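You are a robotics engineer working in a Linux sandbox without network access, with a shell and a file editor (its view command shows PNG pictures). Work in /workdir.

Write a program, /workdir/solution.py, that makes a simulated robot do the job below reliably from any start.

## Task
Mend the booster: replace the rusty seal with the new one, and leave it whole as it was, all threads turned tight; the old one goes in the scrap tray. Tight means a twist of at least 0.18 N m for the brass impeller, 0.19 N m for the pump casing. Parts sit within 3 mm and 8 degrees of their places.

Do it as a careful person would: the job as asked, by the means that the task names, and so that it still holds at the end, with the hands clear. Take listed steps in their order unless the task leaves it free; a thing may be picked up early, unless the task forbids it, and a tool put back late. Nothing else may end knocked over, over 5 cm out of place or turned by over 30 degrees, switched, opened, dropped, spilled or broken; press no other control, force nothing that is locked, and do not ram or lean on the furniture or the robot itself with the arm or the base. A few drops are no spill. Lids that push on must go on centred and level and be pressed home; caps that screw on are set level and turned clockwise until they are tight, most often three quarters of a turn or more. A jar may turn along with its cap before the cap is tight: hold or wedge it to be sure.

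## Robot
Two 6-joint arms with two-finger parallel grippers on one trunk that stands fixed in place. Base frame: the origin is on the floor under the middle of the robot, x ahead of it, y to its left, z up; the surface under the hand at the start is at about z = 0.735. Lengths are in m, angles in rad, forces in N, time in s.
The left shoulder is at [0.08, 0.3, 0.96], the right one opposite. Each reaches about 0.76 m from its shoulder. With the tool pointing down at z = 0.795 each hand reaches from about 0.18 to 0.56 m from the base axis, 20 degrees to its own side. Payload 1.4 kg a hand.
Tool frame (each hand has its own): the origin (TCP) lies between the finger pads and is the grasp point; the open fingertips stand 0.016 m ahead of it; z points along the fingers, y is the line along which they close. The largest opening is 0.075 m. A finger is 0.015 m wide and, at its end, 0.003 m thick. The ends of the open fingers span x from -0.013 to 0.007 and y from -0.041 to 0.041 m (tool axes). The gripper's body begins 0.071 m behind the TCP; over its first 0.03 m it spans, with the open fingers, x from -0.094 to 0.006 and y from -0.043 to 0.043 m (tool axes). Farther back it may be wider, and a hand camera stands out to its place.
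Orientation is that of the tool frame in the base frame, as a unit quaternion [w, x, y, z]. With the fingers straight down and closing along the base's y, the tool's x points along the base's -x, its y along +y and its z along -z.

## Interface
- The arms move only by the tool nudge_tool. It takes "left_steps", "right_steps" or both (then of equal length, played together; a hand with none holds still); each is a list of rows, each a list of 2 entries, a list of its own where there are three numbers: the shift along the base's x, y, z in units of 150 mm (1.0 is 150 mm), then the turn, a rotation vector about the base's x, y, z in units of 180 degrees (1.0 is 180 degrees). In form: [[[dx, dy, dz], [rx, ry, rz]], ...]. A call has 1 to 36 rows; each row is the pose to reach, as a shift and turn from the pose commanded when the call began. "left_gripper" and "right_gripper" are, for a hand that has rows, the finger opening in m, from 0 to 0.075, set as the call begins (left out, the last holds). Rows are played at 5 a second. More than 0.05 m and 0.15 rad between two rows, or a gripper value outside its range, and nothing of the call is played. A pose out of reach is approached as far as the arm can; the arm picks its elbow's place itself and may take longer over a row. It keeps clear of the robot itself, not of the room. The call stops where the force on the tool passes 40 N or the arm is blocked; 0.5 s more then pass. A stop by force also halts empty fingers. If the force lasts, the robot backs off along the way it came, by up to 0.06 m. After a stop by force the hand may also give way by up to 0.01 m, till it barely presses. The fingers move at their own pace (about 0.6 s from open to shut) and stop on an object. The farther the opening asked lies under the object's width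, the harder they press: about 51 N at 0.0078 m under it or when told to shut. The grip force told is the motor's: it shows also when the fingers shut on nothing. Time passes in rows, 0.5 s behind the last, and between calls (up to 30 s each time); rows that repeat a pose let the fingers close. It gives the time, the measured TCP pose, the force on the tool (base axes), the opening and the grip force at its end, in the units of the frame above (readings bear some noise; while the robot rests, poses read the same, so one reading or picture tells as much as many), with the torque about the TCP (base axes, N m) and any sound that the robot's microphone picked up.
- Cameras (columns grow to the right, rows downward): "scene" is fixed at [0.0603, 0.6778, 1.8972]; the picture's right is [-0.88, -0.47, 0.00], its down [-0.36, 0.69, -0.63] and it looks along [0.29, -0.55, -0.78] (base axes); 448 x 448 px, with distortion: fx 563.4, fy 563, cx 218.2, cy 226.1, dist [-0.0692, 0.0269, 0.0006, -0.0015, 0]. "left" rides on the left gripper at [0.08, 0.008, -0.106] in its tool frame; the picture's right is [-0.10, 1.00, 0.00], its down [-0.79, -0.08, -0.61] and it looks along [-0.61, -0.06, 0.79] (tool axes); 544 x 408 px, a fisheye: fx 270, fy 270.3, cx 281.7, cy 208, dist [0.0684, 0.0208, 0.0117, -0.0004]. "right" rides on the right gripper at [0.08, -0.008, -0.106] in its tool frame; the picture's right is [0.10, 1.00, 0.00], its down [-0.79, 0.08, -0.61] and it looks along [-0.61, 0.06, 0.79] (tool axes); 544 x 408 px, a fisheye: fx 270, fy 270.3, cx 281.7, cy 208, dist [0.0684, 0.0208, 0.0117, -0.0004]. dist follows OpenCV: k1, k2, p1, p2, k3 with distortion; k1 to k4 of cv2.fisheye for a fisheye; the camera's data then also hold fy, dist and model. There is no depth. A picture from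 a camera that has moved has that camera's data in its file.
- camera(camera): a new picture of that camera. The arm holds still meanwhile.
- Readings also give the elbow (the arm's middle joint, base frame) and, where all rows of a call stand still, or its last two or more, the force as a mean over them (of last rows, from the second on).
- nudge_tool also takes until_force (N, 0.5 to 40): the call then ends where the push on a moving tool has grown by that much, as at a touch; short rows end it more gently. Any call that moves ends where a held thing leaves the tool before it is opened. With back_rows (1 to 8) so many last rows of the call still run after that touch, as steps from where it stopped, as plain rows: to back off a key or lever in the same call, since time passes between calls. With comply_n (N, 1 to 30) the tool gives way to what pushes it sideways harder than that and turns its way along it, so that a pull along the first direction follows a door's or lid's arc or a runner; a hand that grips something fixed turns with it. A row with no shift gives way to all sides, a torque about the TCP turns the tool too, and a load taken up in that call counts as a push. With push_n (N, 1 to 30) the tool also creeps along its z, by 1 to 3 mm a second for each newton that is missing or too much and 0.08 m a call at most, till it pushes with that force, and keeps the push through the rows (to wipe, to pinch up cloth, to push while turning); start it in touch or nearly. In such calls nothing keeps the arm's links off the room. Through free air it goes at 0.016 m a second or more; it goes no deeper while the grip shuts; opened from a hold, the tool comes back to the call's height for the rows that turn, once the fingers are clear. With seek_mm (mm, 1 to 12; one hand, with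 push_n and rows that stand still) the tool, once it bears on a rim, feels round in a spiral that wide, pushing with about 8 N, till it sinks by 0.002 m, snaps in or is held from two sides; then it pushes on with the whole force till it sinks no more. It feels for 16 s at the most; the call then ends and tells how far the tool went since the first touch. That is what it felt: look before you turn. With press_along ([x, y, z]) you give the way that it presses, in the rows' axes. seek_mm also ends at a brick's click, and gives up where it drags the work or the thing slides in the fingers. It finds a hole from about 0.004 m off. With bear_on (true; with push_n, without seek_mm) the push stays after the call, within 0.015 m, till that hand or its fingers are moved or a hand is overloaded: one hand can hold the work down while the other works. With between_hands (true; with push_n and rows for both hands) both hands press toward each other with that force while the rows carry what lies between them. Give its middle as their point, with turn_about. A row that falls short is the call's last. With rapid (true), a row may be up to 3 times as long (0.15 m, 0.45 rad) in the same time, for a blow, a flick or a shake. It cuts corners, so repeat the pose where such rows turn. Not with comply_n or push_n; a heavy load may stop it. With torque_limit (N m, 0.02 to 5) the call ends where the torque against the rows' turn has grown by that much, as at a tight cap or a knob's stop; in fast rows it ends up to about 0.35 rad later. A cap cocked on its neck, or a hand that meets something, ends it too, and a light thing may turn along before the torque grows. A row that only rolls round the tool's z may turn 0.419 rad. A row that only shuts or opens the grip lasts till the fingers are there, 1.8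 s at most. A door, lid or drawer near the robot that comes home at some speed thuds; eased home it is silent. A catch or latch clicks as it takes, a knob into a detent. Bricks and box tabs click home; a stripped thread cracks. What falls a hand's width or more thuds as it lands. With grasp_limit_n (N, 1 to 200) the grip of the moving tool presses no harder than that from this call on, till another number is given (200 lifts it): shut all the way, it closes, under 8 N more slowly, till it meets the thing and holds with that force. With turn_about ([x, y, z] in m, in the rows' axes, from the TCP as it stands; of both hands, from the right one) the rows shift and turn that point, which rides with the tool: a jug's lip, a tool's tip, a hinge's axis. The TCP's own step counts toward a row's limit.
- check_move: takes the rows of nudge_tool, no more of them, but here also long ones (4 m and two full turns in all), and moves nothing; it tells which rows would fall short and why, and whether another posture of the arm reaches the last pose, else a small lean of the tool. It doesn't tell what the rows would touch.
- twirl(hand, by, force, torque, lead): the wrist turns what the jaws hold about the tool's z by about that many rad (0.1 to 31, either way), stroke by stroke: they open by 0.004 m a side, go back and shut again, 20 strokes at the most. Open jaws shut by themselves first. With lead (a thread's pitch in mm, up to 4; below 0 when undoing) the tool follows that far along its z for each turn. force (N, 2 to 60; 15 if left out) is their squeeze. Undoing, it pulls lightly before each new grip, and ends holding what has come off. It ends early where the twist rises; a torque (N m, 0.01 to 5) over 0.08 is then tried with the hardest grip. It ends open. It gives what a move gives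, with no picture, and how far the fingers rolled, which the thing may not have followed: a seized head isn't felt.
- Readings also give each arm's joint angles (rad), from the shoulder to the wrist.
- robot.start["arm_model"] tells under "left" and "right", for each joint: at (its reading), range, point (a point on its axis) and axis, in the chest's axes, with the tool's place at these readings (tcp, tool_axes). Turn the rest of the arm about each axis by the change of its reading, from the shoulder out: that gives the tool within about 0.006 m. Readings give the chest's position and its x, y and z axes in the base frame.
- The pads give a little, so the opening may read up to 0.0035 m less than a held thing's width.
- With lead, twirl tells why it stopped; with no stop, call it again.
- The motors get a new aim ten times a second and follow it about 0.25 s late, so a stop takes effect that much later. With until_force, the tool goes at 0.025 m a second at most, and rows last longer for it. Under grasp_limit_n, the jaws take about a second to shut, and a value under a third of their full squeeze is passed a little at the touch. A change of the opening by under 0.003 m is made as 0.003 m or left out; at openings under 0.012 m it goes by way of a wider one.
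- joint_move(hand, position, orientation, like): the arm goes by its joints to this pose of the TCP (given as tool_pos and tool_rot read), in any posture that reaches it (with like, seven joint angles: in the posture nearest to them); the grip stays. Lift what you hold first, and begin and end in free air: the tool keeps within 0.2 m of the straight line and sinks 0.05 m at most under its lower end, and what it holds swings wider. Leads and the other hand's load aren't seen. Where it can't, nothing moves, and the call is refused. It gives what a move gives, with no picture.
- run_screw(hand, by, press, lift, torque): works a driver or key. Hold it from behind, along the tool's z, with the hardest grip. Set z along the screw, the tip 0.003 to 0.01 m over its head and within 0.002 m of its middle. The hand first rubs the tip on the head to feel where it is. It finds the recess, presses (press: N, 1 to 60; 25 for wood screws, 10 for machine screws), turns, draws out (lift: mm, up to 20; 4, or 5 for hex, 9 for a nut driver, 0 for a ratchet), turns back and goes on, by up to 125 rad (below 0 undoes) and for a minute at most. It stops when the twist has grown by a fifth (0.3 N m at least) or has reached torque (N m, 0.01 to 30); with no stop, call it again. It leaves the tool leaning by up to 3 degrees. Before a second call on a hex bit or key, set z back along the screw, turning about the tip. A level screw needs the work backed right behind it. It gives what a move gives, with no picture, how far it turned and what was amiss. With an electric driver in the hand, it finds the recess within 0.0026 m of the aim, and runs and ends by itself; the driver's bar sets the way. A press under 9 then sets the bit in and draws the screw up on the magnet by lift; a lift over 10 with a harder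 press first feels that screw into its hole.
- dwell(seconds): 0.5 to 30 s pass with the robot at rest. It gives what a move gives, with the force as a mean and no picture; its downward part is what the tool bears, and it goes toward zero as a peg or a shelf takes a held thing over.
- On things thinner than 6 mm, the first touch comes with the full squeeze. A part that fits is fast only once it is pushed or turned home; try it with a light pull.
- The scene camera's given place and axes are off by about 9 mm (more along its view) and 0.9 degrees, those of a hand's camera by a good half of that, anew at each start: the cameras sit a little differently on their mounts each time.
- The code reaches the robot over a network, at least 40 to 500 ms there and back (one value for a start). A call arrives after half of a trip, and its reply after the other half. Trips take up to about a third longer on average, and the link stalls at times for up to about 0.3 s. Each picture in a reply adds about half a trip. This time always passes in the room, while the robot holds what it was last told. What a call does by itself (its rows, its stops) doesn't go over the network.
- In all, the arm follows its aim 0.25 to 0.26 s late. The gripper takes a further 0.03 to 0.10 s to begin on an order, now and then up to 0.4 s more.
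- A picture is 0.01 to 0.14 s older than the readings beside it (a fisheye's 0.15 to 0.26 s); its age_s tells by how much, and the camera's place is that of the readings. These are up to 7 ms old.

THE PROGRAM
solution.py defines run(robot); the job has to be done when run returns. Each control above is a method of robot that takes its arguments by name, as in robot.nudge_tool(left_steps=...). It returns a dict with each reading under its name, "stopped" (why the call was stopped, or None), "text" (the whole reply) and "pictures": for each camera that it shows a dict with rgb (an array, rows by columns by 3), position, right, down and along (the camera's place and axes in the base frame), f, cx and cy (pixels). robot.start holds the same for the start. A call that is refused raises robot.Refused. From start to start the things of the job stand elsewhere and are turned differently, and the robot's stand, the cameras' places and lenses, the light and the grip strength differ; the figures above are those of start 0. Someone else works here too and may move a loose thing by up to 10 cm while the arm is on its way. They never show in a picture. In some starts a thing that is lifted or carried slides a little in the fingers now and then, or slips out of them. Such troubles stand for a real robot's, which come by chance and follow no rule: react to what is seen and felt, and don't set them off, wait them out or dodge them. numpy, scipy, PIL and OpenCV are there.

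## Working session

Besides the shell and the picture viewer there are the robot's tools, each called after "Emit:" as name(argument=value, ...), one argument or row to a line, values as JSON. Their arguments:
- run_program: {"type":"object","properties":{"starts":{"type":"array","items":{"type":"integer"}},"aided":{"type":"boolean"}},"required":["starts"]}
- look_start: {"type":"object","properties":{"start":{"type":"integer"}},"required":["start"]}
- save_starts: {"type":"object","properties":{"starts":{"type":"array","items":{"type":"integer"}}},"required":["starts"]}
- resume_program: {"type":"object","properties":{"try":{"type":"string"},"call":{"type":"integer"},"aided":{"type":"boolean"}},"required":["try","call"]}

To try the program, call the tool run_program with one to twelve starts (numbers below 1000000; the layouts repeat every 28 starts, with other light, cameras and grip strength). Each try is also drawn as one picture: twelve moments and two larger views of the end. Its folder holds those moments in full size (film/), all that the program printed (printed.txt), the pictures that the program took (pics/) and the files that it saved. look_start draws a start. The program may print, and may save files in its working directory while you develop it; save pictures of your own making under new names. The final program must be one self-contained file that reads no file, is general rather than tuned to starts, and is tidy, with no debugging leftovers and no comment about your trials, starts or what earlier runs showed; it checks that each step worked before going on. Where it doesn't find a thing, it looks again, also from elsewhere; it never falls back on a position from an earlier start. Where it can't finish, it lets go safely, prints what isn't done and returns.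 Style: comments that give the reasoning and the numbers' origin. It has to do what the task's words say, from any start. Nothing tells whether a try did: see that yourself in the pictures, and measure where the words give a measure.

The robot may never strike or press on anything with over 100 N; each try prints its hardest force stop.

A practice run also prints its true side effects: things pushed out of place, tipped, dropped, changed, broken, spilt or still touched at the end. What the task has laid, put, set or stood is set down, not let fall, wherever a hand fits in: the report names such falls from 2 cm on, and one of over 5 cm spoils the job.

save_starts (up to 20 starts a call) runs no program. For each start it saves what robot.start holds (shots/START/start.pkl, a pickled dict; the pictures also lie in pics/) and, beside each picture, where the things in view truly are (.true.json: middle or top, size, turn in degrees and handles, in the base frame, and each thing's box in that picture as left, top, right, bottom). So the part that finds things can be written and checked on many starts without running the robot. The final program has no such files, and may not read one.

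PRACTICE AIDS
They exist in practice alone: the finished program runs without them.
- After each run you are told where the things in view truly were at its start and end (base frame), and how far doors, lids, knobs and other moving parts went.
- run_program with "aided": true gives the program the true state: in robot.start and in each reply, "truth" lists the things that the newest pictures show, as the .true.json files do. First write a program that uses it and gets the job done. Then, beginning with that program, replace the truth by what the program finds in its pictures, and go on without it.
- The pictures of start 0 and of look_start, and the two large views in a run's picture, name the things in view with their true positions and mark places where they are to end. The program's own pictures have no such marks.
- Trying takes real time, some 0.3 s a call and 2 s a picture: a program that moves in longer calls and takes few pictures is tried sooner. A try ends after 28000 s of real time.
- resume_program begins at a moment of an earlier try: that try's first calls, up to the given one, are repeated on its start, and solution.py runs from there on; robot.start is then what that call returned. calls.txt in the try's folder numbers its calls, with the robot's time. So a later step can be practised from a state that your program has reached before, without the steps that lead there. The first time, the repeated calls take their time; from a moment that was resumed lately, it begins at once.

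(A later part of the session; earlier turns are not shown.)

```bash
cd /workdir; cat dev/p3_parts.py dev/p4_arm.py
```

```text
def casing_edges(eye):
    edges = Edges()
    add_rim(edges, eye, 0.0412, 0, NEAR, BRIGHT, 1, OUTLINE)
    add_sides(edges, eye, 0.0412, 0.004, 0.038, BRIGHT, 1)
    add_rim(edges, eye, 0.0404, 0.0474, FAR, BRIGHT, 1, OUTLINE, [(0.025, 0.05, 0.072), (0.034, 0.05, 0.059)])
    add_rim(edges, eye, 0.012, 0.0715, ALL, WARM, 1, HOLE)
    add_rim(edges, eye, 0.015, 0.0715, ALL, WARM, -1, HOLE)
    corners = 0.0235 * heading(np.arange(7) * np.pi / 3) + 0.071 * UP
    for start, end in zip(corners, corners[1:]):
        out = unit((start + end) * [1, 1, 0])
        edges.line(start, end, 10, out, BRIGHT if (eye - start) @ out < 0 else COLOUR, 1, DETAIL)
    return edges


def diffuser_edges(eye):
    edges = Edges()
    add_rim(edges, eye, 0.0305, 0, NEAR, COLOUR, 1, OUTLINE)
    add_sides(edges, eye, 0.0305, 0.002, 0.038, COLOUR, 1)
    add_rim(edges, eye, 0.0305, 0.0393, FAR, COLOUR, 1, OUTLINE, [(0.017, 0.039, 0.049)])
    add_rim(edges, eye, 0.0305, 0.0387, NEAR, COLOUR, 1, DETAIL, weight=0.3)
    add_rim(edges, eye, 0.012, 0.0478, ALL, BRIGHT, 1, HOLE)
    return edges


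def impeller_edges(eye):
    edges = Edges()
    add_rim(edges, eye, 0.026, 0, NEAR, COLOUR, 1, OUTLINE, weight=2)
    add_rim(edges, eye, 0.00445, 0.0139, ALL, BRIGHT, 1, HOLE)
    add_rim(edges, eye, 0.0088, 0.0139, ALL, BRIGHT, -1, DETAIL, weight=0.5)
    return edges


def new_seal_edges(eye, g=G):
    edges = Edges()
    add_rim(edges, eye, g['s_r0'], 0, NEAR, COLOUR, 1, OUTLINE)
    add_sides(edges, eye, g['s_rs'], 0.0, 0.02, COLOUR, 1)
    add_rim(edges, eye, g['s_r'], g['s_z1'], NEAR, WARM, -1, DETAIL, weight=0.5)
    add_rim(edges, eye, g['s_r'], g['s_z'], ALL, COLOUR, 1, DETAIL)
    add_rim(edges, eye, g['s_b'], g['s_z'], ALL, WARM, 1, HOLE)
    return edges


def rusty_seal_edges(eye):
    edges = Edges()
    add_rim(edges, eye, 0.0127, 0, NEAR, COLOUR, 1, OUTLINE)
    add_sides(edges, eye, 0.0129, 0.002, 0.02, COLOUR, 1)
    add_rim(edges, eye, 0.0129, 0.0197, FAR, COLOUR, 1, OUTLINE)
    add_rim(edges, eye, 0.0063, 0.0197, ALL, WARM, 1, HOLE)
    return edges


# ---------------------------------------------------------------- finding things by their colours

# Bounds on brightness, warmth and redness, each less that of the wood in the same light, and how soft they are.
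DARK = (-9, -9, -9), (-0.65, 0.15, 0.1)
GREY = (-0.55, -0.62, -0.24), (9, -0.2, 0.0)
STEEL = (-1.6, -0.62, -0.24), (9, -0.12, 0.02)
BRASS = (-9, 0.33, -0.1), (9, 9, 0.48)
BLUISH = (-9, -9, -9), (-0.3, -0.62, 0.0)
MOTOR = (-9, -9, -9), (-0.3, -0.85, -0.33)
RUST = (-9, -0.1, 0.11), (-0.45, 0.5, 0.42)
RED = (-9, -0.1, 0.42), (9, 9, 9)
SOFTNESS = np.array([0.25, 0.15, 0.07])
MOTOR_PROBES = [(0.04, 0.772, NEAR, MOTOR, 1), (0.04, 0.805, NEAR, MOTOR, 1), (0.038, MOTOR_Z, SIDES, MOTOR, 1),
                (0.055, 0.754, NEAR, MOTOR, -1), (0.042, 0.84, NEAR, MOTOR, -1), (0.052, MOTOR_Z, SIDES, MOTOR, -1)]
TRAY_PROBES = [(0.02, 0.012, ALL, RED, 1), (0.04, 0.015, ALL, RED, 2), (0.072, 0.015, ALL, RED, -1)]
PROBE_ANGLES = {ALL: np.arange(8) * np.pi / 4, NEAR: np.linspace(-0.9, 0.9, 5), SIDES: np.array([-1.45, 1.45])}


def colour_scores(picture, frames, probes):
    """How well a round thing's colours fit at each of its poses in the camera's frame: 1 at best.

    A probe is (radius, height, arc, colour, weight); a negative weight says that the colour has ended there.
    """
    turn, shift = frames[:, :3, :3], frames[:, :3, 3]
    eye = -np.einsum("kji,kj->ki", turn, shift)
    score = np.zeros(len(frames))
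    for radius, z, arc, (low, high), weight in probes:
        points = radius * heading(np.arctan2(eye[:, 1], eye[:, 0])[:, None] + PROBE_ANGLES[arc]) + z * UP
        pixels = picture.project(np.einsum("kij,knj->kni", turn, points) + shift[:, None])
        tones = picture.sample(pixels, picture.tones)
        match = np.clip((np.minimum(tones - low, high - tones) / SOFTNESS).min(-1) + 0.5, 0, 1)
        seen = picture.shows(pixels)
        score += weight * (match * seen).sum(1) / np.maximum(seen.sum(1), 0.7 * seen.shape[1])
    return score / sum(probe[-1] for probe in probes if probe[-1] > 0)


def edge_scores(picture, frames, edges):
    """The share of a thing's edges that has a fitting contrast across it, for each of its poses."""
    points, tangents, across, channel, sign = (column[::2] for column in edges.arrays()[:5])
    pixels, ahead, beside = (picture.project(np.einsum("kij,nj->kni", frames[:, :3, :3], points + 2e-4 * way)
                                             + frames[:, None, :3, 3]) for way in (0, tangents, across))
    normals = unit(ahead - pixels)[..., ::-1] * [1, -1]
    normals *= 2 * np.sign(((beside - pixels) * normals).sum(-1))[..., None]
    rise = contrast(picture.sample(pixels + normals) - picture.sample(pixels - normals), channel, sign)
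    return (np.clip(rise / 25, -0.3, 1) * picture.shows(pixels)).mean(1)


def shifted(frame, shifts):
    """Copies of a pose, moved along the outer frame's axes."""
    frames = np.tile(frame, (len(shifts), 1, 1))
    frames[:, :3, 3] += shifts
    return frames


class Part:
    """A loose part: its looks, how it is held and how it sits in the pump."""

    def __init__(self, name, edges, probes, radius, height, seat, width, opening, squeeze, grip_height,
                 ledges=(), turns=0, lead=0.0):
        self.name, self.edges, self.probes, self.radius, self.height = name, edges, probes, radius, height
        self.seat, self.ledges, self.turns, self.lead = seat, ledges, turns, lead
        self.width, self.opening, self.squeeze, self.grip_height = width, opening, squeeze, grip_height
        self.frame, self.on_pump, self.depth, self.quality = None, True, 1.0, np.inf

    def hull(self):
        ring = self.radius * heading(np.arange(16) * np.pi / 8)
        return np.vstack([ring, ring + self.height * UP])

    def fit(self, picture, frame, spread, reaches=(4, 3, 2, 2)):
        fit = Fit(picture, frame, self.edges, spread, reaches, UP * self.height / 2)
        fit.colour = colour_scores(picture, fit.frame[None], self.probes)[0]
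        fit.quality = fit.share() + 0.4 * fit.colour
        fit.sound = fit.share() > 0.4 and fit.colour > 0.35
        return fit

    def find(self, picture, frames, spread, penalty=0.0):
        """The best fit that grows out of these poses in the camera's frame, or None if the part isn't there.

        The colours tell roughly where it may be; around each such place the edges pick the poses worth a fit.
        """
        penalty = np.broadcast_to(penalty, len(frames))
        colours = colour_scores(picture, frames, self.probes)
        middles = frames[:, :3, 3] + frames[:, :3, 2] * self.height / 2
        best, most = None, 0.0
        for seed in best_apart(np.where(colours > 0.3, colours, -np.inf), middles, 0.025, 3):
            near = np.flatnonzero((np.linalg.norm(middles - middles[seed], axis=1) < 0.025)
                                  & (colours > 0.6 * colours[seed]))
            near = near[np.argsort(-colours[near])[:2500]]
            scores = edge_scores(picture, frames[near], self.edges(inv(frames[seed])[:3, 3]))
            for k in near[best_apart(scores + 0.3 * colours[near] - penalty[near], middles[near], 0.0025, 5)]:
                fit = self.fit(picture, frames[k], spread)
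                if fit.sound and fit.quality - penalty[k] > most:
                    best, most = fit, fit.quality - penalty[k]
        return best


def make_parts():
    casing = Part("casing", casing_edges,
                  [(0.04, 0.008, NEAR, DARK, 1), (0.04, 0.03, NEAR, DARK, 1), (0.036, 0.05, ALL, DARK, 1),
                   (0.019, 0.071, ALL, DARK, 1), (0.0135, 0.0715, ALL, DARK, -0.7), (0.046, 0.025, SIDES, DARK, -1),
                   (0.045, -0.002, NEAR, DARK, -0.5)],
                  0.041, 0.072, 0.840, 0.0395, 0.065, 200, 0.068, (0.879,), 2, 0.003)
    diffuser = Part("diffuser", diffuser_edges,
                    [(0.0305, 0.006, NEAR, GREY, 0.5), (0.0305, 0.025, NEAR, GREY, 1), (0.026, 0.04, ALL, GREY, 1.5),
                     (0.036, 0.02, SIDES, GREY, -0.7), (0.034, -0.002, NEAR, GREY, -0.7)],
                    0.0305, 0.048, 0.839, 0.0602, MAX_OPEN, 30, 0.033, (0.871, 0.847))
    impeller = Part("impeller", impeller_edges,
                    [(0.023, 0.002, NEAR, BRASS, 1), (0.016, 0.006, ALL, BRASS, 1), (0.022, 0.003, SIDES, BRASS, 1),
                     (0.03, 0, NEAR, BRASS, -1), (0.031, 0.002, SIDES, BRASS, -0.5)],
                    0.026, 0.014, 0.859, 0.0502, 0.07, 32, 0.008, (0.870,), 3, 0.00125)
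    rusty = Part("rusty seal", rusty_seal_edges,
                 [(0.0127, 0.003, NEAR, RUST, 1), (0.013, 0.016, NEAR, RUST, 1), (0.0105, 0.02, ALL, RUST, 1),
                  (0.016, 0.008, SIDES, RUST, -0.5), (0.0155, -0.001, NEAR, RUST, -0.5)],
                 0.013, 0.02, 0.839, 0.0248, 0.04, 30, 0.018)
    new = Part("new seal", new_seal_edges,
               [(0.003, 0.02, ALL, BLUISH, 1), (0.01, 0.02, ALL, STEEL, 0.7), (0.01, 0.02, ALL, BLUISH, -0.7),
                (0.012, 0.009, NEAR, STEEL, 0.3)],
               0.013, 0.02, 0.839, 0.0248, 0.044, 30, 0.0175, (0.870, 0.858))
    return casing, diffuser, impeller, rusty, new
# ---------------------------------------------------------------- one arm

# The middle of the pads' ends in the tool's frame; the fingertips reach 0.012 m lower.
PADS = np.array([-0.002, 0, 0.007])


class Trouble(Exception):
    """A step that can't be finished."""


class Slipped(Exception):
    """The held part has left the fingers."""


def gap(target, frame):
    """Shift and turn, in the outer frame's axes, that take a pose to the target."""
    return np.r_[target[:3, 3] - frame[:3, 3], rotvec(target[:3, :3] @ frame[:3, :3].T)]


def moved(frame, change):
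    return pose(frame[:3, 3] + change[:3], rot(change[3:]) @ frame[:3, :3])


def raised(frame, height):
    return pose(frame[:3, 3] + height * UP, frame[:3, :3])


def grasp_pose(point, yaw, tilt):
    """The tool's pose that has its pads at a point, the fingers pointing down and, by `tilt`, along `yaw`."""
    rotation = rot(UP * yaw) @ rot([0, -tilt, 0]) @ np.diag([-1.0, 1, -1])
    return pose(np.asarray(point) - rotation @ PADS, rotation)


class Kinematics:
    """The arm's six joints, as robot.start describes them."""

    def __init__(self, model, chest):
        real = [k for k, axis in enumerate(model["axis"]) if np.any(axis)]
        self.home, self.limits = np.array(model["at"])[real], np.array(model["range"])[real]
        self.points, self.axes = np.array(model["point"])[real] + chest, unit(np.array(model["axis"])[real])
        self.tool = pose(np.array(model["tcp"]) + chest,
                         Rotation.from_matrix(np.array(model["tool_axes"]).T).as_matrix())

    def forward(self, angles):
        """The tool's pose and its Jacobian."""
        frame, axes, points = np.eye(4), [], []
        for point, axis, angle in zip(self.points, self.axes, angles - self.home):
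            axes.append(frame[:3, :3] @ axis)
            points.append(apply(frame, point))
            frame = frame @ about(point, axis * angle)
        frame = frame @ self.tool
        return frame, np.vstack([np.cross(axes, frame[:3, 3] - points).T, np.transpose(axes)])

    def inverse(self, target, angles, offsets=np.zeros(6)):
        """The joint angles nearest to `angles` that reach the target, and by how much they miss it."""
        for _ in range(40):
            frame, jacobian = self.forward(angles)
            miss = gap(target, frame)
            if np.linalg.norm(miss) < 2e-5:
                break
            step = np.linalg.solve(jacobian.T @ jacobian + 5e-5 * np.eye(6), jacobian.T @ miss)
            angles = np.clip(angles + step * min(1, 0.4 / np.abs(step).max()), *(self.limits.T + offsets))
        return angles, np.linalg.norm(miss)


class Arm:
    """Moves a hand to true poses in the world's frame.

    The readings come from the motors, whose zeros are off by degrees. Every picture that shows the board gives
    the tool's true pose; from these come the joints' offsets, and the newest one corrects what they leave over.
    """

    def __init__(self, robot, name):
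        self.robot, self.name, self.side = robot, name, 1 if name == "left" else -1
        self.kinematics = Kinematics(robot.start["arm_model"][name], np.array(robot.start["chest position"]))
        self.angles = self.kinematics.home
        self.take(robot.start)
        self.command = self.read
        self.mount, self.wood = nominal_mount(self.side), np.zeros(3)
        self.offsets, self.shift, self.rest = np.zeros(6), np.zeros(3), np.zeros(6)
        self.fixes = []
        # What the hand holds, and that part's pose in the tool's frame.
        self.part, self.hold = None, np.eye(4)

    def take(self, reply):
        self.reply = reply
        w, *xyz = reply[self.name + "_tool_rot"]
        self.read = pose(reply[self.name + "_tool_pos"], Rotation.from_quat([*xyz, w]).as_matrix())
        self.angles = self.kinematics.inverse(self.read, self.angles)[0]
        self.twist, self.width = reply[self.name + "_ft_torque"][2], reply[self.name + "_width"]

    def true_pose(self, angles):
        frame = self.kinematics.forward(angles + self.offsets)[0]
        return moved(frame, self.rest + np.r_[self.shift, 0, 0, 0])

    @property
    def tool(self):
        """Where the tool truly is."""
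        return self.true_pose(self.angles)

    @property
    def aim(self):
        """Where it would truly be if it followed its command exactly."""
        return self.true_pose(self.kinematics.inverse(self.command, self.angles)[0])

    @property
    def load(self):
        """Where the held part truly is."""
        return self.tool @ self.hold

    def radial(self, point):
        """The heading from the shoulder to a point."""
        way = point[:2] - (self.kinematics.points[0] + self.shift)[:2]
        return np.arctan2(way[1], way[0])

    def angles_for(self, target, near):
        angles, miss = self.kinematics.inverse(moved(target, -self.rest - np.r_[self.shift, 0, 0, 0]),
                                               near + self.offsets, self.offsets)
        return angles - self.offsets, miss

    def reaches(self, *targets):
        """Whether the arm gets to all these poses with 3 degrees to spare in every joint."""
        angles = np.r_[self.radial(targets[0][:3, 3]), 0.8, 1.4, 0.6, np.pi / 2, 0]
        for target in targets:
            angles, miss = self.angles_for(target, angles)
            if miss > 5e-4 or np.abs(angles[:, None] - self.kinematics.limits).min() < 0.05 or angles[2] < 0.3:
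                return False
        return True

    def learn(self, tool, doubt):
        """Take in a true pose of the tool, known to within `doubt`; None is for an arm that is under strain."""
        if doubt is not None:
            # The joints' offsets explain a pose to about 1.2 mm and 0.3 degrees.
            self.fixes = self.fixes[-30:] + [(self.angles, tool, 1 / np.hypot(doubt, np.repeat([0.0012, 0.005], 3)))]
            # The offsets of the big joints are under a degree, those of the wrist up to five.
            prior = np.diag(1 / np.array([0.015, 0.015, 0.015, 0.05, 0.05, 0.05, 1, 1, 0.01])**2)
            for _ in range(3):
                information, pull = prior.copy(), -prior @ np.r_[self.offsets, 0, 0, self.shift[2]]
                for angles, seen, weight in self.fixes:
                    frame, jacobian = self.kinematics.forward(angles + self.offsets)
                    slopes = np.hstack([jacobian, np.eye(6)[:, :3]]) * weight[:, None]
                    information += slopes.T @ slopes
                    pull += slopes.T @ ((gap(seen, frame) - np.r_[self.shift, 0, 0, 0]) * weight)
                step = np.linalg.solve(information, pull)
                self.offsets, self.shift = self.offsets + step[:6], self.shift + step[6:]
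        self.rest = np.zeros(6)
        self.rest = gap(tool, self.tool)

    def picture(self):
        picture = Picture(self.robot.camera(camera=self.name)["pictures"][self.name])
        picture.tones -= self.wood
        hide_gripper(picture, self.mount, self.width)
        return picture

    def play(self, poses, grip=None, **options):
        """Play true poses as rows; tells why the call was stopped, if it was."""
        angles, commands = self.angles, []
        for target in poses:
            angles = self.angles_for(target, angles)[0]
            commands.append(self.kinematics.forward(angles)[0])
        return self.send(commands, grip, **options)

    def send(self, commands, grip=None, **options):
        rows, last = [], self.command
        for command in commands:
            change = gap(command, last)
            count = max(1, int(np.ceil(max(np.linalg.norm(change[:3]) / 0.045, np.linalg.norm(change[3:]) / 0.14))))
            rows += [moved(last, change * k / count) for k in range(1, count + 1)]
            last = command
        for first in range(0, len(rows), 36):
            batch = rows[first:first + 36]
            changes = [gap(row, self.command) for row in batch]
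            call = {self.name + "_steps": [[(c[:3] / 0.15).tolist(), (c[3:] / np.pi).tolist()] for c in changes]}
            if grip is not None:
                call[self.name + "_gripper"] = float(np.clip(grip, 0, MAX_OPEN))
            self.take(self.robot.nudge_tool(**call, **options))
            stop = self.reply["stopped"] or next((key for key in self.reply if "out of reach" in key), None)
            self.command = self.read if stop else batch[-1]
            if self.part and (self.width < self.part.width - 0.008 or "left the tool" in (stop or "")):
                raise Slipped
            if stop:
                return stop
        return None

    def go(self, *targets, step=0.025, grip=None):
        """Move in straight lines through free air."""
        rows = [self.aim]
        for target in targets:
            start = rows[-1]
            change = gap(target, start)
            count = max(1, int(np.ceil(max(np.linalg.norm(change[:3]) / step, np.linalg.norm(change[3:]) / 0.1))))
            rows += [moved(start, change * k / count) for k in range(1, count + 1)]
        stop = self.play(rows[1:] + rows[-1:], grip)
        if stop:
            raise Trouble(f"the {self.name} arm was stopped on its way: {stop}")

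    def shut(self, part):
        """Grip a part; tells whether something of its width is between the pads."""
        self.send([self.command] * 7, 0, grasp_limit_n=part.squeeze)
        return -0.003 < self.width - part.width < 0.002

    def let_go(self, width):
        self.part, self.hold = None, np.eye(4)
        self.send([self.command] * 3, width)

    def steer(self, change):
        """The command's pose after a change of the held part's pose, or of the empty tool's."""
        return moved(self.aim @ self.hold, change) @ inv(self.hold)

    def settle(self, target, tolerance):
        """Bring the held part, or the empty tool, to a pose in free air.

        Friction lets the joints rest up to 4 mm short of their aim; a fading wiggle shakes that out.
        """
        for _ in range(3):
            miss = gap(target, self.load)
            if np.linalg.norm(miss[:2]) < tolerance and abs(miss[2]) < 0.0025:
                break
            wiggle = np.r_[0.6 * np.cross(UP, heading(self.radial(target[:3, 3]))) + UP, 0, 0, 0]
            self.play([self.steer(miss + 0.001 * size * wiggle) for size in (5, 5, -4, -4, 3, 3, -2, -2, 1, 1, 0, 0)])

    def lower(self, target, step, tolerance=np.inf, guided=False):
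        """Bring the held part, or the empty tool, straight down to a pose; False if it comes to bear before.

        Each step makes up for the sideways miss that the readings show, and waits if that is over `tolerance`.
        The arm is a spring of 1 N a millimetre, so it bears lightly once it trails 3 mm more than it did in free air.
        """
        free_lag, waits = 0.006, 0
        gain = np.zeros(6) if guided else np.array([0.8, 0.8, 0, 0.4, 0.4, 0.4])
        for _ in range(60):
            height, miss = self.load[2, 3], gap(target, self.load)
            if miss[2] > -0.001:
                return True
            if height - (self.aim @ self.hold)[2, 3] > free_lag + 0.003:
                return False
            waits = waits + 1 if np.linalg.norm(miss[:2]) > tolerance else 0
            drop = 0 if 0 < waits < 4 else min(step, max(-miss[2], 0.002))
            if self.play([self.steer(gain * miss - np.r_[0, 0, drop, 0, 0, 0])] * 2):
                return False
            if drop and height - self.load[2, 3] > 0.6 * drop:
                free_lag = self.load[2, 3] - (self.aim @ self.hold)[2, 3]
        return False
```

```bash
cd /workdir; sed -n 1,330p dev/p5_job.py
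```

```text
# ---------------------------------------------------------------- the job

STUD = (-0.07, 0.172, 0.006, 0.753)
TILTS = np.radians([27, 22, 32, 36, 16])
# Where to try next, in millimetres ahead of and beside the hand, when a part catches on its way down. The
# pictures tell the distance from the camera least well.
TAPS = [(0, 0), (0, 0), (1, 0), (-1, 0), (0, 0.9), (0, -0.9), (2, 0), (-2, 0), (1.2, 1.2), (-1.2, -1.2), (1.2, -1.2),
        (-1.2, 1.2), (0, 0), (0, 2), (0, -2), (3, 0), (-3, 0)]
# The job asks for 0.19 N m. The reading holds up to 0.15 of friction; the loose pump turns along at 1.4.
TIGHT = 0.5


def hand_spheres(opening):
    """Balls (x, y, z, radius) in the tool's frame that cover the fingers, the gripper's body and the camera."""
    finger = np.array([[-0.002, 0.002, 0.010, 0.007], [0, 0.003, -0.014, 0.008], [-0.022, 0.002, -0.012, 0.007],
                       [0, 0.008, -0.044, 0.011], [-0.038, 0.004, -0.044, 0.011]]) + [0, opening / 2, 0, 0]
    half = np.vstack([finger, [[x, 0.04, -0.082, 0.02] for x in (-0.08, -0.045, -0.01)]])
    return np.vstack([half, half * [1, -1, 1, 1], [[0.08, 0, -0.106, 0.03], [0.04, 0, -0.11, 0.025]]])


def clearance(tool, opening, cylinders):
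    """The gap between the hand and things that stand on the board, given as (x, y, radius, top)."""
    spheres, cylinders = hand_spheres(opening), np.array(cylinders)
    centres = apply(tool, spheres[:, :3])[:, None]
    aside = np.linalg.norm(centres[..., :2] - cylinders[:, :2], axis=-1) - cylinders[:, 2]
    above = centres[..., 2] - cylinders[:, 3]
    return (np.hypot(np.maximum(aside, 0), np.maximum(above, 0)) - spheres[:, 3:]).min()


def lean(frame):
    return np.arccos(min(frame[2, 2], 1))


class Job:
    def __init__(self, robot):
        self.robot = robot
        self.arms = self.left, self.right = Arm(robot, "left"), Arm(robot, "right")
        self.parts = self.casing, self.diffuser, self.impeller, self.rusty, self.new = make_parts()
        self.new.on_pump = False
        self.pump, self.tray = np.eye(4), None
        self.active = self.worker = self.tilt = self.window = None

    # ------------------------------------------------------------ what stands where

    def stack(self):
        return [(part.radius, part.seat, part.seat + part.height + part.turns * part.lead)
                for part in self.parts if part.on_pump]

    def top(self):
        return max([SHAFT_Z] + [top for _, _, top in self.stack()])

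    def on_axis(self, z):
        return apply(self.pump, z * UP)

    def obstacles(self, but=None):
        """All that stands on the board, as (x, y, radius, top)."""
        pump = [(0, 0, 0.046, COLLAR_Z), (0.06, 0, 0.016, 0.842)] + [(0, 0, r, top) for r, _, top in self.stack()]
        pump += [(0, 0, 0.007, SHAFT_Z)] + [(x, y, 0.039, 0.758) for x in (-0.03, 0.03) for y in (-0.034, 0.034)]
        things = [STUD] + [(*apply(self.pump, [x, y, 0])[:2], *size) for x, y, *size in pump]
        if self.tray is not None:
            things.append((*self.tray[:2], 0.07, 0.771))
        return things + [(*part.frame[:2, 3], part.radius, BOARD_Z + part.height) for part in self.parts
                         if part is not but and part.frame is not None and not part.on_pump]

    def travel_height(self, arm):
        """The height of the pads at which the hand and its load pass over the pump."""
        hang = apply(arm.tool, PADS)[2] - apply(arm.load, arm.part.hull())[:, 2].min() if arm.part else 0
        return self.top() + max(hang + 0.012, 0.035)

    # ------------------------------------------------------------ looking

    def get_bearings(self, arm):
        """Find the bench from scratch, from a place where the hand is over everything."""
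        arm.mount = fit_mount(arm.picture(), arm.side)
        for x, y, tilt in ((0.31, 0.2, 0.2), (0.36, 0.1, 0.3), (0.26, 0.26, 0.1)):
            view = grasp_pose([x, y * arm.side, 0.99], -0.35 * arm.side, tilt)
            arm.go(raised(arm.aim, view[2, 3] - arm.aim[2, 3]), view)
            arm.wood = arm.wood + arm.picture().wood_tone()
            picture, camera = arm.picture(), arm.tool @ arm.mount
            places = np.array([0.42, 0, 0]) + grid([0.24, 0.28, 0], 0.005)
            scores = colour_scores(picture, inv(camera) @ shifted(np.eye(4), places), MOTOR_PROBES)
            place = places[scores >= 0.95 * scores.max()].mean(0) if scores.max() > 0.4 else None
            if place is None:
                continue
            camera = pose(-place) @ camera
            guesses = bench_guesses(picture, camera, unit(apply(inv(camera), MOTOR_Z * UP)), self.stack())
            fit = max((Fit(picture, inv(guess), partial(bench_edges, board=np.eye(4), stack=self.stack()),
                           [0.015] * 3 + [0.03] * 3, [14, 10, 7, 5, 3, 2, 2], guess[:3, 3]) for guess in guesses),
                      key=lambda fit: fit.merit)
            if fit.share(BOARD) > 0.6 and fit.share(PLATE) > 0.6:
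                picture.frame = fit.frame
                arm.learn(inv(fit.frame) @ inv(arm.mount), fit.doubt)
                return picture
        raise Trouble(f"the {arm.name} hand's camera doesn't find the pump")

    def look(self, arm, strained=False):
        """Take a picture, and learn from it where the hand, its load and the pump truly are."""
        picture = arm.picture()
        if arm.part:
            self.see_load(arm, picture)
        board = inv(self.pump)
        camera = board @ arm.tool @ arm.mount
        model = partial(bench_edges, board=board, stack=self.stack())
        # The pump stands loose on the board; from close by, its place there is measured along with the camera's.
        over = np.linalg.norm((board @ arm.tool)[:2, 3]) < 0.05
        spread = np.r_[[0.002] * 3, [0.01] * 3, [0.001, 0.001, 0.008] * int(over)]
        fit = Fit(picture, inv(camera), model, spread, [7, 5, 3, 2, 2], camera[:3, 3])
        if fit.share() < 0.75:
            wider = Fit(picture, inv(camera), model, 3 * spread, [16, 12, 8, 5, 3, 2, 2], camera[:3, 3])
            fit = wider if wider.share() > fit.share() + 0.1 else fit
        if over and fit.share(PLATE, SCREWS, FLANGE) < 0.4:
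            raise Trouble("the pump isn't where it was")
        if over:
            self.pump = self.pump @ inv(flat_pose(*fit.x[6:]))
        picture.frame = fit.frame @ inv(self.pump)
        if fit.share() > 0.45:
            arm.learn(inv(picture.frame) @ inv(arm.mount), None if strained else fit.doubt[:6])
        picture.frame = inv(arm.tool @ arm.mount)
        self.fit = fit  # DEV
        return picture

    def see_load(self, arm, picture):
        """Measure how the part lies in the hand: it can slide between the pads, and swing about them."""
        part = arm.part
        spread = [0.003, 0.0007, 0.003, 0.015, 0.05, 0.02]
        before = inv(arm.mount) @ arm.hold
        before[:3, 3] /= part.depth
        fit = part.fit(picture, before, spread)
        if not fit.sound or fit.quality < part.quality - 0.12:
            swings, slides = np.arange(-6, 7) * 0.12, grid([0.015, 0, 0.018], 0.0015)
            frames = np.concatenate([before @ shifted(about(UP * part.grip_height, [0, swing, 0]), slides)
                                     for swing in swings])
            other = part.find(picture, frames, spread, 0.3 * np.repeat(np.abs(swings), len(slides)))
            if other and other.quality > fit.quality + 0.03:
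                fit = other
        if fit.sound:
            part.quality = fit.quality
            arm.hold = arm.mount @ pose(fit.frame[:3, 3] * part.depth, fit.frame[:3, :3])
        self.load_fit = fit  # DEV
        picture.hide(apply(inv(arm.mount) @ arm.hold, part.hull()), 3)

    def hide_pump(self, picture):
        ring = heading(np.arange(12) * np.pi / 6)
        for radius, bottom, top in [(0.046, 0.753, COLLAR_Z), *self.stack()]:
            picture.hide(apply(picture.frame @ self.pump, np.vstack([radius * ring + z * UP for z in (bottom, top)])), 2)

    def see_standing(self, picture, part, anywhere=True):
        """Look for a part on the board: where it last was, then all over. Tells whether it was seen."""
        self.hide_pump(picture)
        spread = [0.003, 0.003, 0.0015, 0.006, 0.006, 0.01]

        def around(place):
            frames = shifted(flat_pose(*place[:2], 0 if part.frame is None else yaw_of(part.frame), BOARD_Z),
                             grid([0.009, 0.009, 0], 0.001))
            return part.find(picture, picture.frame @ frames, spread)

        fit = None if part.frame is None else around(part.frame[:3, 3])
        if anywhere and (fit is None or fit.share() < 0.5):
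            places = BOARD_Z * UP + grid([*BOARD_HALF, 0], part.radius / 5)
            scores = colour_scores(picture, picture.frame @ shifted(np.eye(4), places), part.probes)
            fits = [fit] + [around(places[k]) for k in best_apart(scores, places, 0.02, 4) if scores[k] > 0.3]
            fit = max(filter(None, fits), key=lambda fit: fit.quality, default=None)
        if fit:
            seen = inv(picture.frame) @ fit.frame
            part.frame = flat_pose(*seen[:2, 3], 0, seen[2, 3])
            if part is self.casing:
                part.frame = self.see_hexagon(picture, part.frame)
        self.part_fit = fit  # DEV
        return fit is not None

    def see_hexagon(self, picture, frame):
        """The casing's pose turned so that two flats of its hexagon face along y."""
        fit = max((self.casing.fit(picture, picture.frame @ frame @ flat_pose(0, 0, yaw), [0.001] * 3 + [0.005, 0.005, 0.1])
                   for yaw in np.arange(8) * np.pi / 24), key=lambda fit: fit.share(DETAIL))
        return flat_pose(*frame[:2, 3], yaw_of(inv(picture.frame) @ fit.frame), frame[2, 3])

    def see_on_pump(self, picture, part):
        """The part's pose if it is on the pump's axis, at its seat or above."""
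        frames = picture.frame @ self.pump @ shifted(pose((part.seat + 0.015) * UP), grid([0.001, 0.001, 0.017], 0.001))
        fit = part.find(picture, frames, [0.0004, 0.0004, 0.003, 0.02, 0.02, 0.01])
        self.part_fit = fit  # DEV
        return fit and inv(picture.frame) @ fit.frame

    def see_tray(self, picture):
        places = BOARD_Z * UP + grid([*BOARD_HALF, 0], 0.004)
        scores = colour_scores(picture, picture.frame @ shifted(np.eye(4), places), TRAY_PROBES)
        if scores.max() > 0.75:
            self.tray = places[scores > scores.max() - 0.06].mean(0)
        return scores.max() > 0.75

    def search(self, name, see, near=None, arms=None):
        """Look from more and more places until `see(picture)` succeeds."""
        arms = arms or self.arms
        views = [(arm, x, y * arm.side) for x, y in ((-0.07, 0.2), (-0.14, 0.1), (0.0, 0.3), (-0.02, 0.0))
                 for arm in arms]
        if near is not None:
            views.sort(key=lambda view: view[0].side * near[1] < 0)
        for arm, x, y in views:
            point = np.array([x, y, max(0.96, self.travel_height(arm))])
            for tilt in (0.1, 0.25, 0.4, 0.55):
                view = grasp_pose(point, arm.radial(point), tilt)
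                if arm.reaches(view):
                    self.travel(arm, view)
                    if see(self.look(arm)):
                        return
                    break
        raise Trouble(f"the {name} is nowhere to be seen")

    # ------------------------------------------------------------ planning and moving

    def park(self, arm):
        point = np.array([0.34, 0.36 * arm.side, 0.98]) + arm.shift
        self.active = arm
        self.travel(arm, grasp_pose(point, 0, 0.2))
        self.active = None

    def travel(self, arm, target, grip=None):
        """Up, across over everything, and down to a pose of the tool; one arm works at a time."""
        if self.active not in (arm, None):
            self.park(self.active)
        self.active = arm
        start, high = arm.aim, self.travel_height(arm)
        if np.linalg.norm((target - start)[:2, 3]) < 0.02:
            return arm.go(target, grip=grip)
        # Friction and the load keep a rising hand up to 6 mm under its aim.
        rise = high + 0.005 - apply(start, PADS)[2]
        if rise > 0.003:
            arm.go(raised(start, rise), step=0.015)
        arm.go(raised(target, max(high + 0.005 - apply(target, PADS)[2], 0)), target, grip=grip)

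    def turning_room(self, arm, tilt):
        """The headings between which the hand can turn about the pump's axis, up to 66 degrees each way."""
        radial, ends = arm.radial(self.on_axis(0)), []
        if not arm.reaches(*(grasp_pose(self.on_axis(z), radial, tilt) for z in (0.865, 0.975))):
            return radial, radial
        for way in (-1, 1):
            swing = 1.15
            while swing > 0 and not arm.reaches(*(grasp_pose(self.on_axis(z), radial + way * swing, tilt)
                                                  for z in (0.865, 0.93))):
                swing -= 0.05
            ends.append(radial + way * swing)
        return tuple(ends)

    def choose_worker(self):
        """The arm nearer to the pump does the turning, at the tilt that gives it the longest strokes."""
        self.worker = min(self.arms, key=lambda arm: np.linalg.norm((arm.kinematics.points[0] + arm.shift)[:2]
                                                                    - self.pump[:2, 3]) + 0.02 * arm.side)
        rooms = {tilt: self.turning_room(self.worker, tilt) for tilt in TILTS}
        self.tilt = max(rooms, key=lambda tilt: round(np.ptp(rooms[tilt]), 1))
        self.window = rooms[self.tilt]
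        if np.ptp(self.window) < 1.15:
            raise Trouble("the pump is out of reach")

    def serves_pump(self, arm, part, tilt):
        """Whether the arm can bring a part to the pump, or take it from there, with its hand at this tilt."""
        yaw = arm.radial(self.on_axis(0))
        heights = part.seat + part.grip_height, max([*part.ledges, SHAFT_Z]) + part.grip_height + 0.03
        return arm.reaches(*(grasp_pose(self.on_axis(z), yaw, tilt) for z in heights))

    def headings(self, arm, part, point, tilt, things, flats=None):
        """Headings for the hand at a part on the board, with their worth: room counts up to 25 mm."""
        radial = arm.radial(point)
        yaws = radial + (np.arange(-7, 8) * 0.2 if flats is None
                         else wrap(flats - radial, np.pi / 3) + np.arange(-1, 2) * np.pi / 3)
        return [(min(clearance(grasp_pose(point, yaw, tilt), part.opening, things), 0.025) - 0.004 * abs(yaw - radial),
                 yaw) for yaw in yaws]

    def can_stoop(self, arm, part, point, yaw, tilt):
        high = self.top() + part.grip_height + 0.015
        return arm.reaches(*(grasp_pose([*point[:2], z], yaw, tilt) for z in (point[2] - 0.005, high)))

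    def plan_pick(self, part):
        """The arm, heading and tilt for picking a part up; best are those that also get it to the pump."""
        point = part.frame[:3, 3] + part.grip_height * UP
        things, options = self.obstacles(but=part), []
        for arm in self.arms:
            for tilt in TILTS:
                worth = 0.015 * self.serves_pump(arm, part, tilt) + 0.003 * (arm is self.worker)
                worth -= 0.01 * abs(tilt - self.tilt) + 0.01 * max(-arm.side * point[1], 0) / 0.1
                options += [(room + worth, room, arm, yaw, tilt) for room, yaw in self.headings(
                    arm, part, point, tilt, things, yaw_of(part.frame) if part is self.casing else None)]
        for _, room, arm, yaw, tilt in sorted(options, key=lambda option: -option[0]):
            if room > -0.004 and self.can_stoop(arm, part, point, yaw, tilt):
                return arm, yaw, tilt
        raise Trouble(f"no hand gets at the {part.name}")

    def plan_spot(self, arm, tilt):
        """A free place near the pump for the held part, which leaves room for the hands at the others."""
        part, things = arm.part, self.obstacles(but=arm.part)
        places = (BOARD_Z + part.grip_height) * UP + grid([0.1, 0.36, 0], 0.02)
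        cylinders = np.array(things)
        gaps = (np.linalg.norm(places[:, None, :2] - cylinders[:, :2], axis=-1) - cylinders[:, 2]).min(1) - part.radius
        order = np.argsort(np.linalg.norm(places[:, :2] - self.pump[:2, 3], axis=1) - 0.3 * arm.side * places[:, 1])
        for wanted in (0.022, 0.012, 0.004):
            for point in places[order][(gaps[order] > 2 * wanted) & (arm.side * places[order, 1] > 0)]:
                worth, yaw = max(self.headings(arm, part, point, tilt, things))
                if (worth > wanted and self.leaves_room((*point[:2], part.radius, BOARD_Z + part.height), part, wanted)
                        and self.can_stoop(arm, part, point, yaw, tilt)):
                    return point, yaw
        raise Trouble(f"there is no room on the board for the {part.name}")

    def leaves_room(self, cylinder, part, wanted):
        """Whether the new seal, which is fetched first, can still be got at once this stands on the board."""
        seal = self.new
        if seal is part or seal.on_pump or seal.frame is None:
            return True
        point = seal.frame[:3, 3] + seal.grip_height * UP
        arm = self.left if point[1] > 0 else self.right
        return clearance(grasp_pose(point, arm.radial(point), TILTS[0]), seal.opening, [cylinder]) > wanted

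    # ------------------------------------------------------------ handling parts

    def grip(self, arm, part, place):
        """Shut the fingers on a part whose underside is at `place`."""
        if not arm.shut(part):
            return False
        arm.part, part.quality = part, np.inf
        arm.hold = inv(arm.tool) @ flat_pose(*place[:2], yaw_of(arm.tool), place[2])
        return True

    def pick(self, part):
        """Take a part up from the board. It is looked at last from just above, as it may be moved meanwhile."""
        for _ in range(8):
            if part.frame is None:
                self.search(part.name, lambda picture: self.see_standing(picture, part))
            arm, yaw, tilt = self.plan_pick(part)
            planned = part.frame[:3, 3]
            high = self.travel_height(arm) - BOARD_Z - part.grip_height
            for height in (max(high, 0.06), part.height - part.grip_height + 0.025):
                self.travel(arm, grasp_pose(part.frame[:3, 3] + (part.grip_height + height) * UP, yaw, tilt), part.opening)
```

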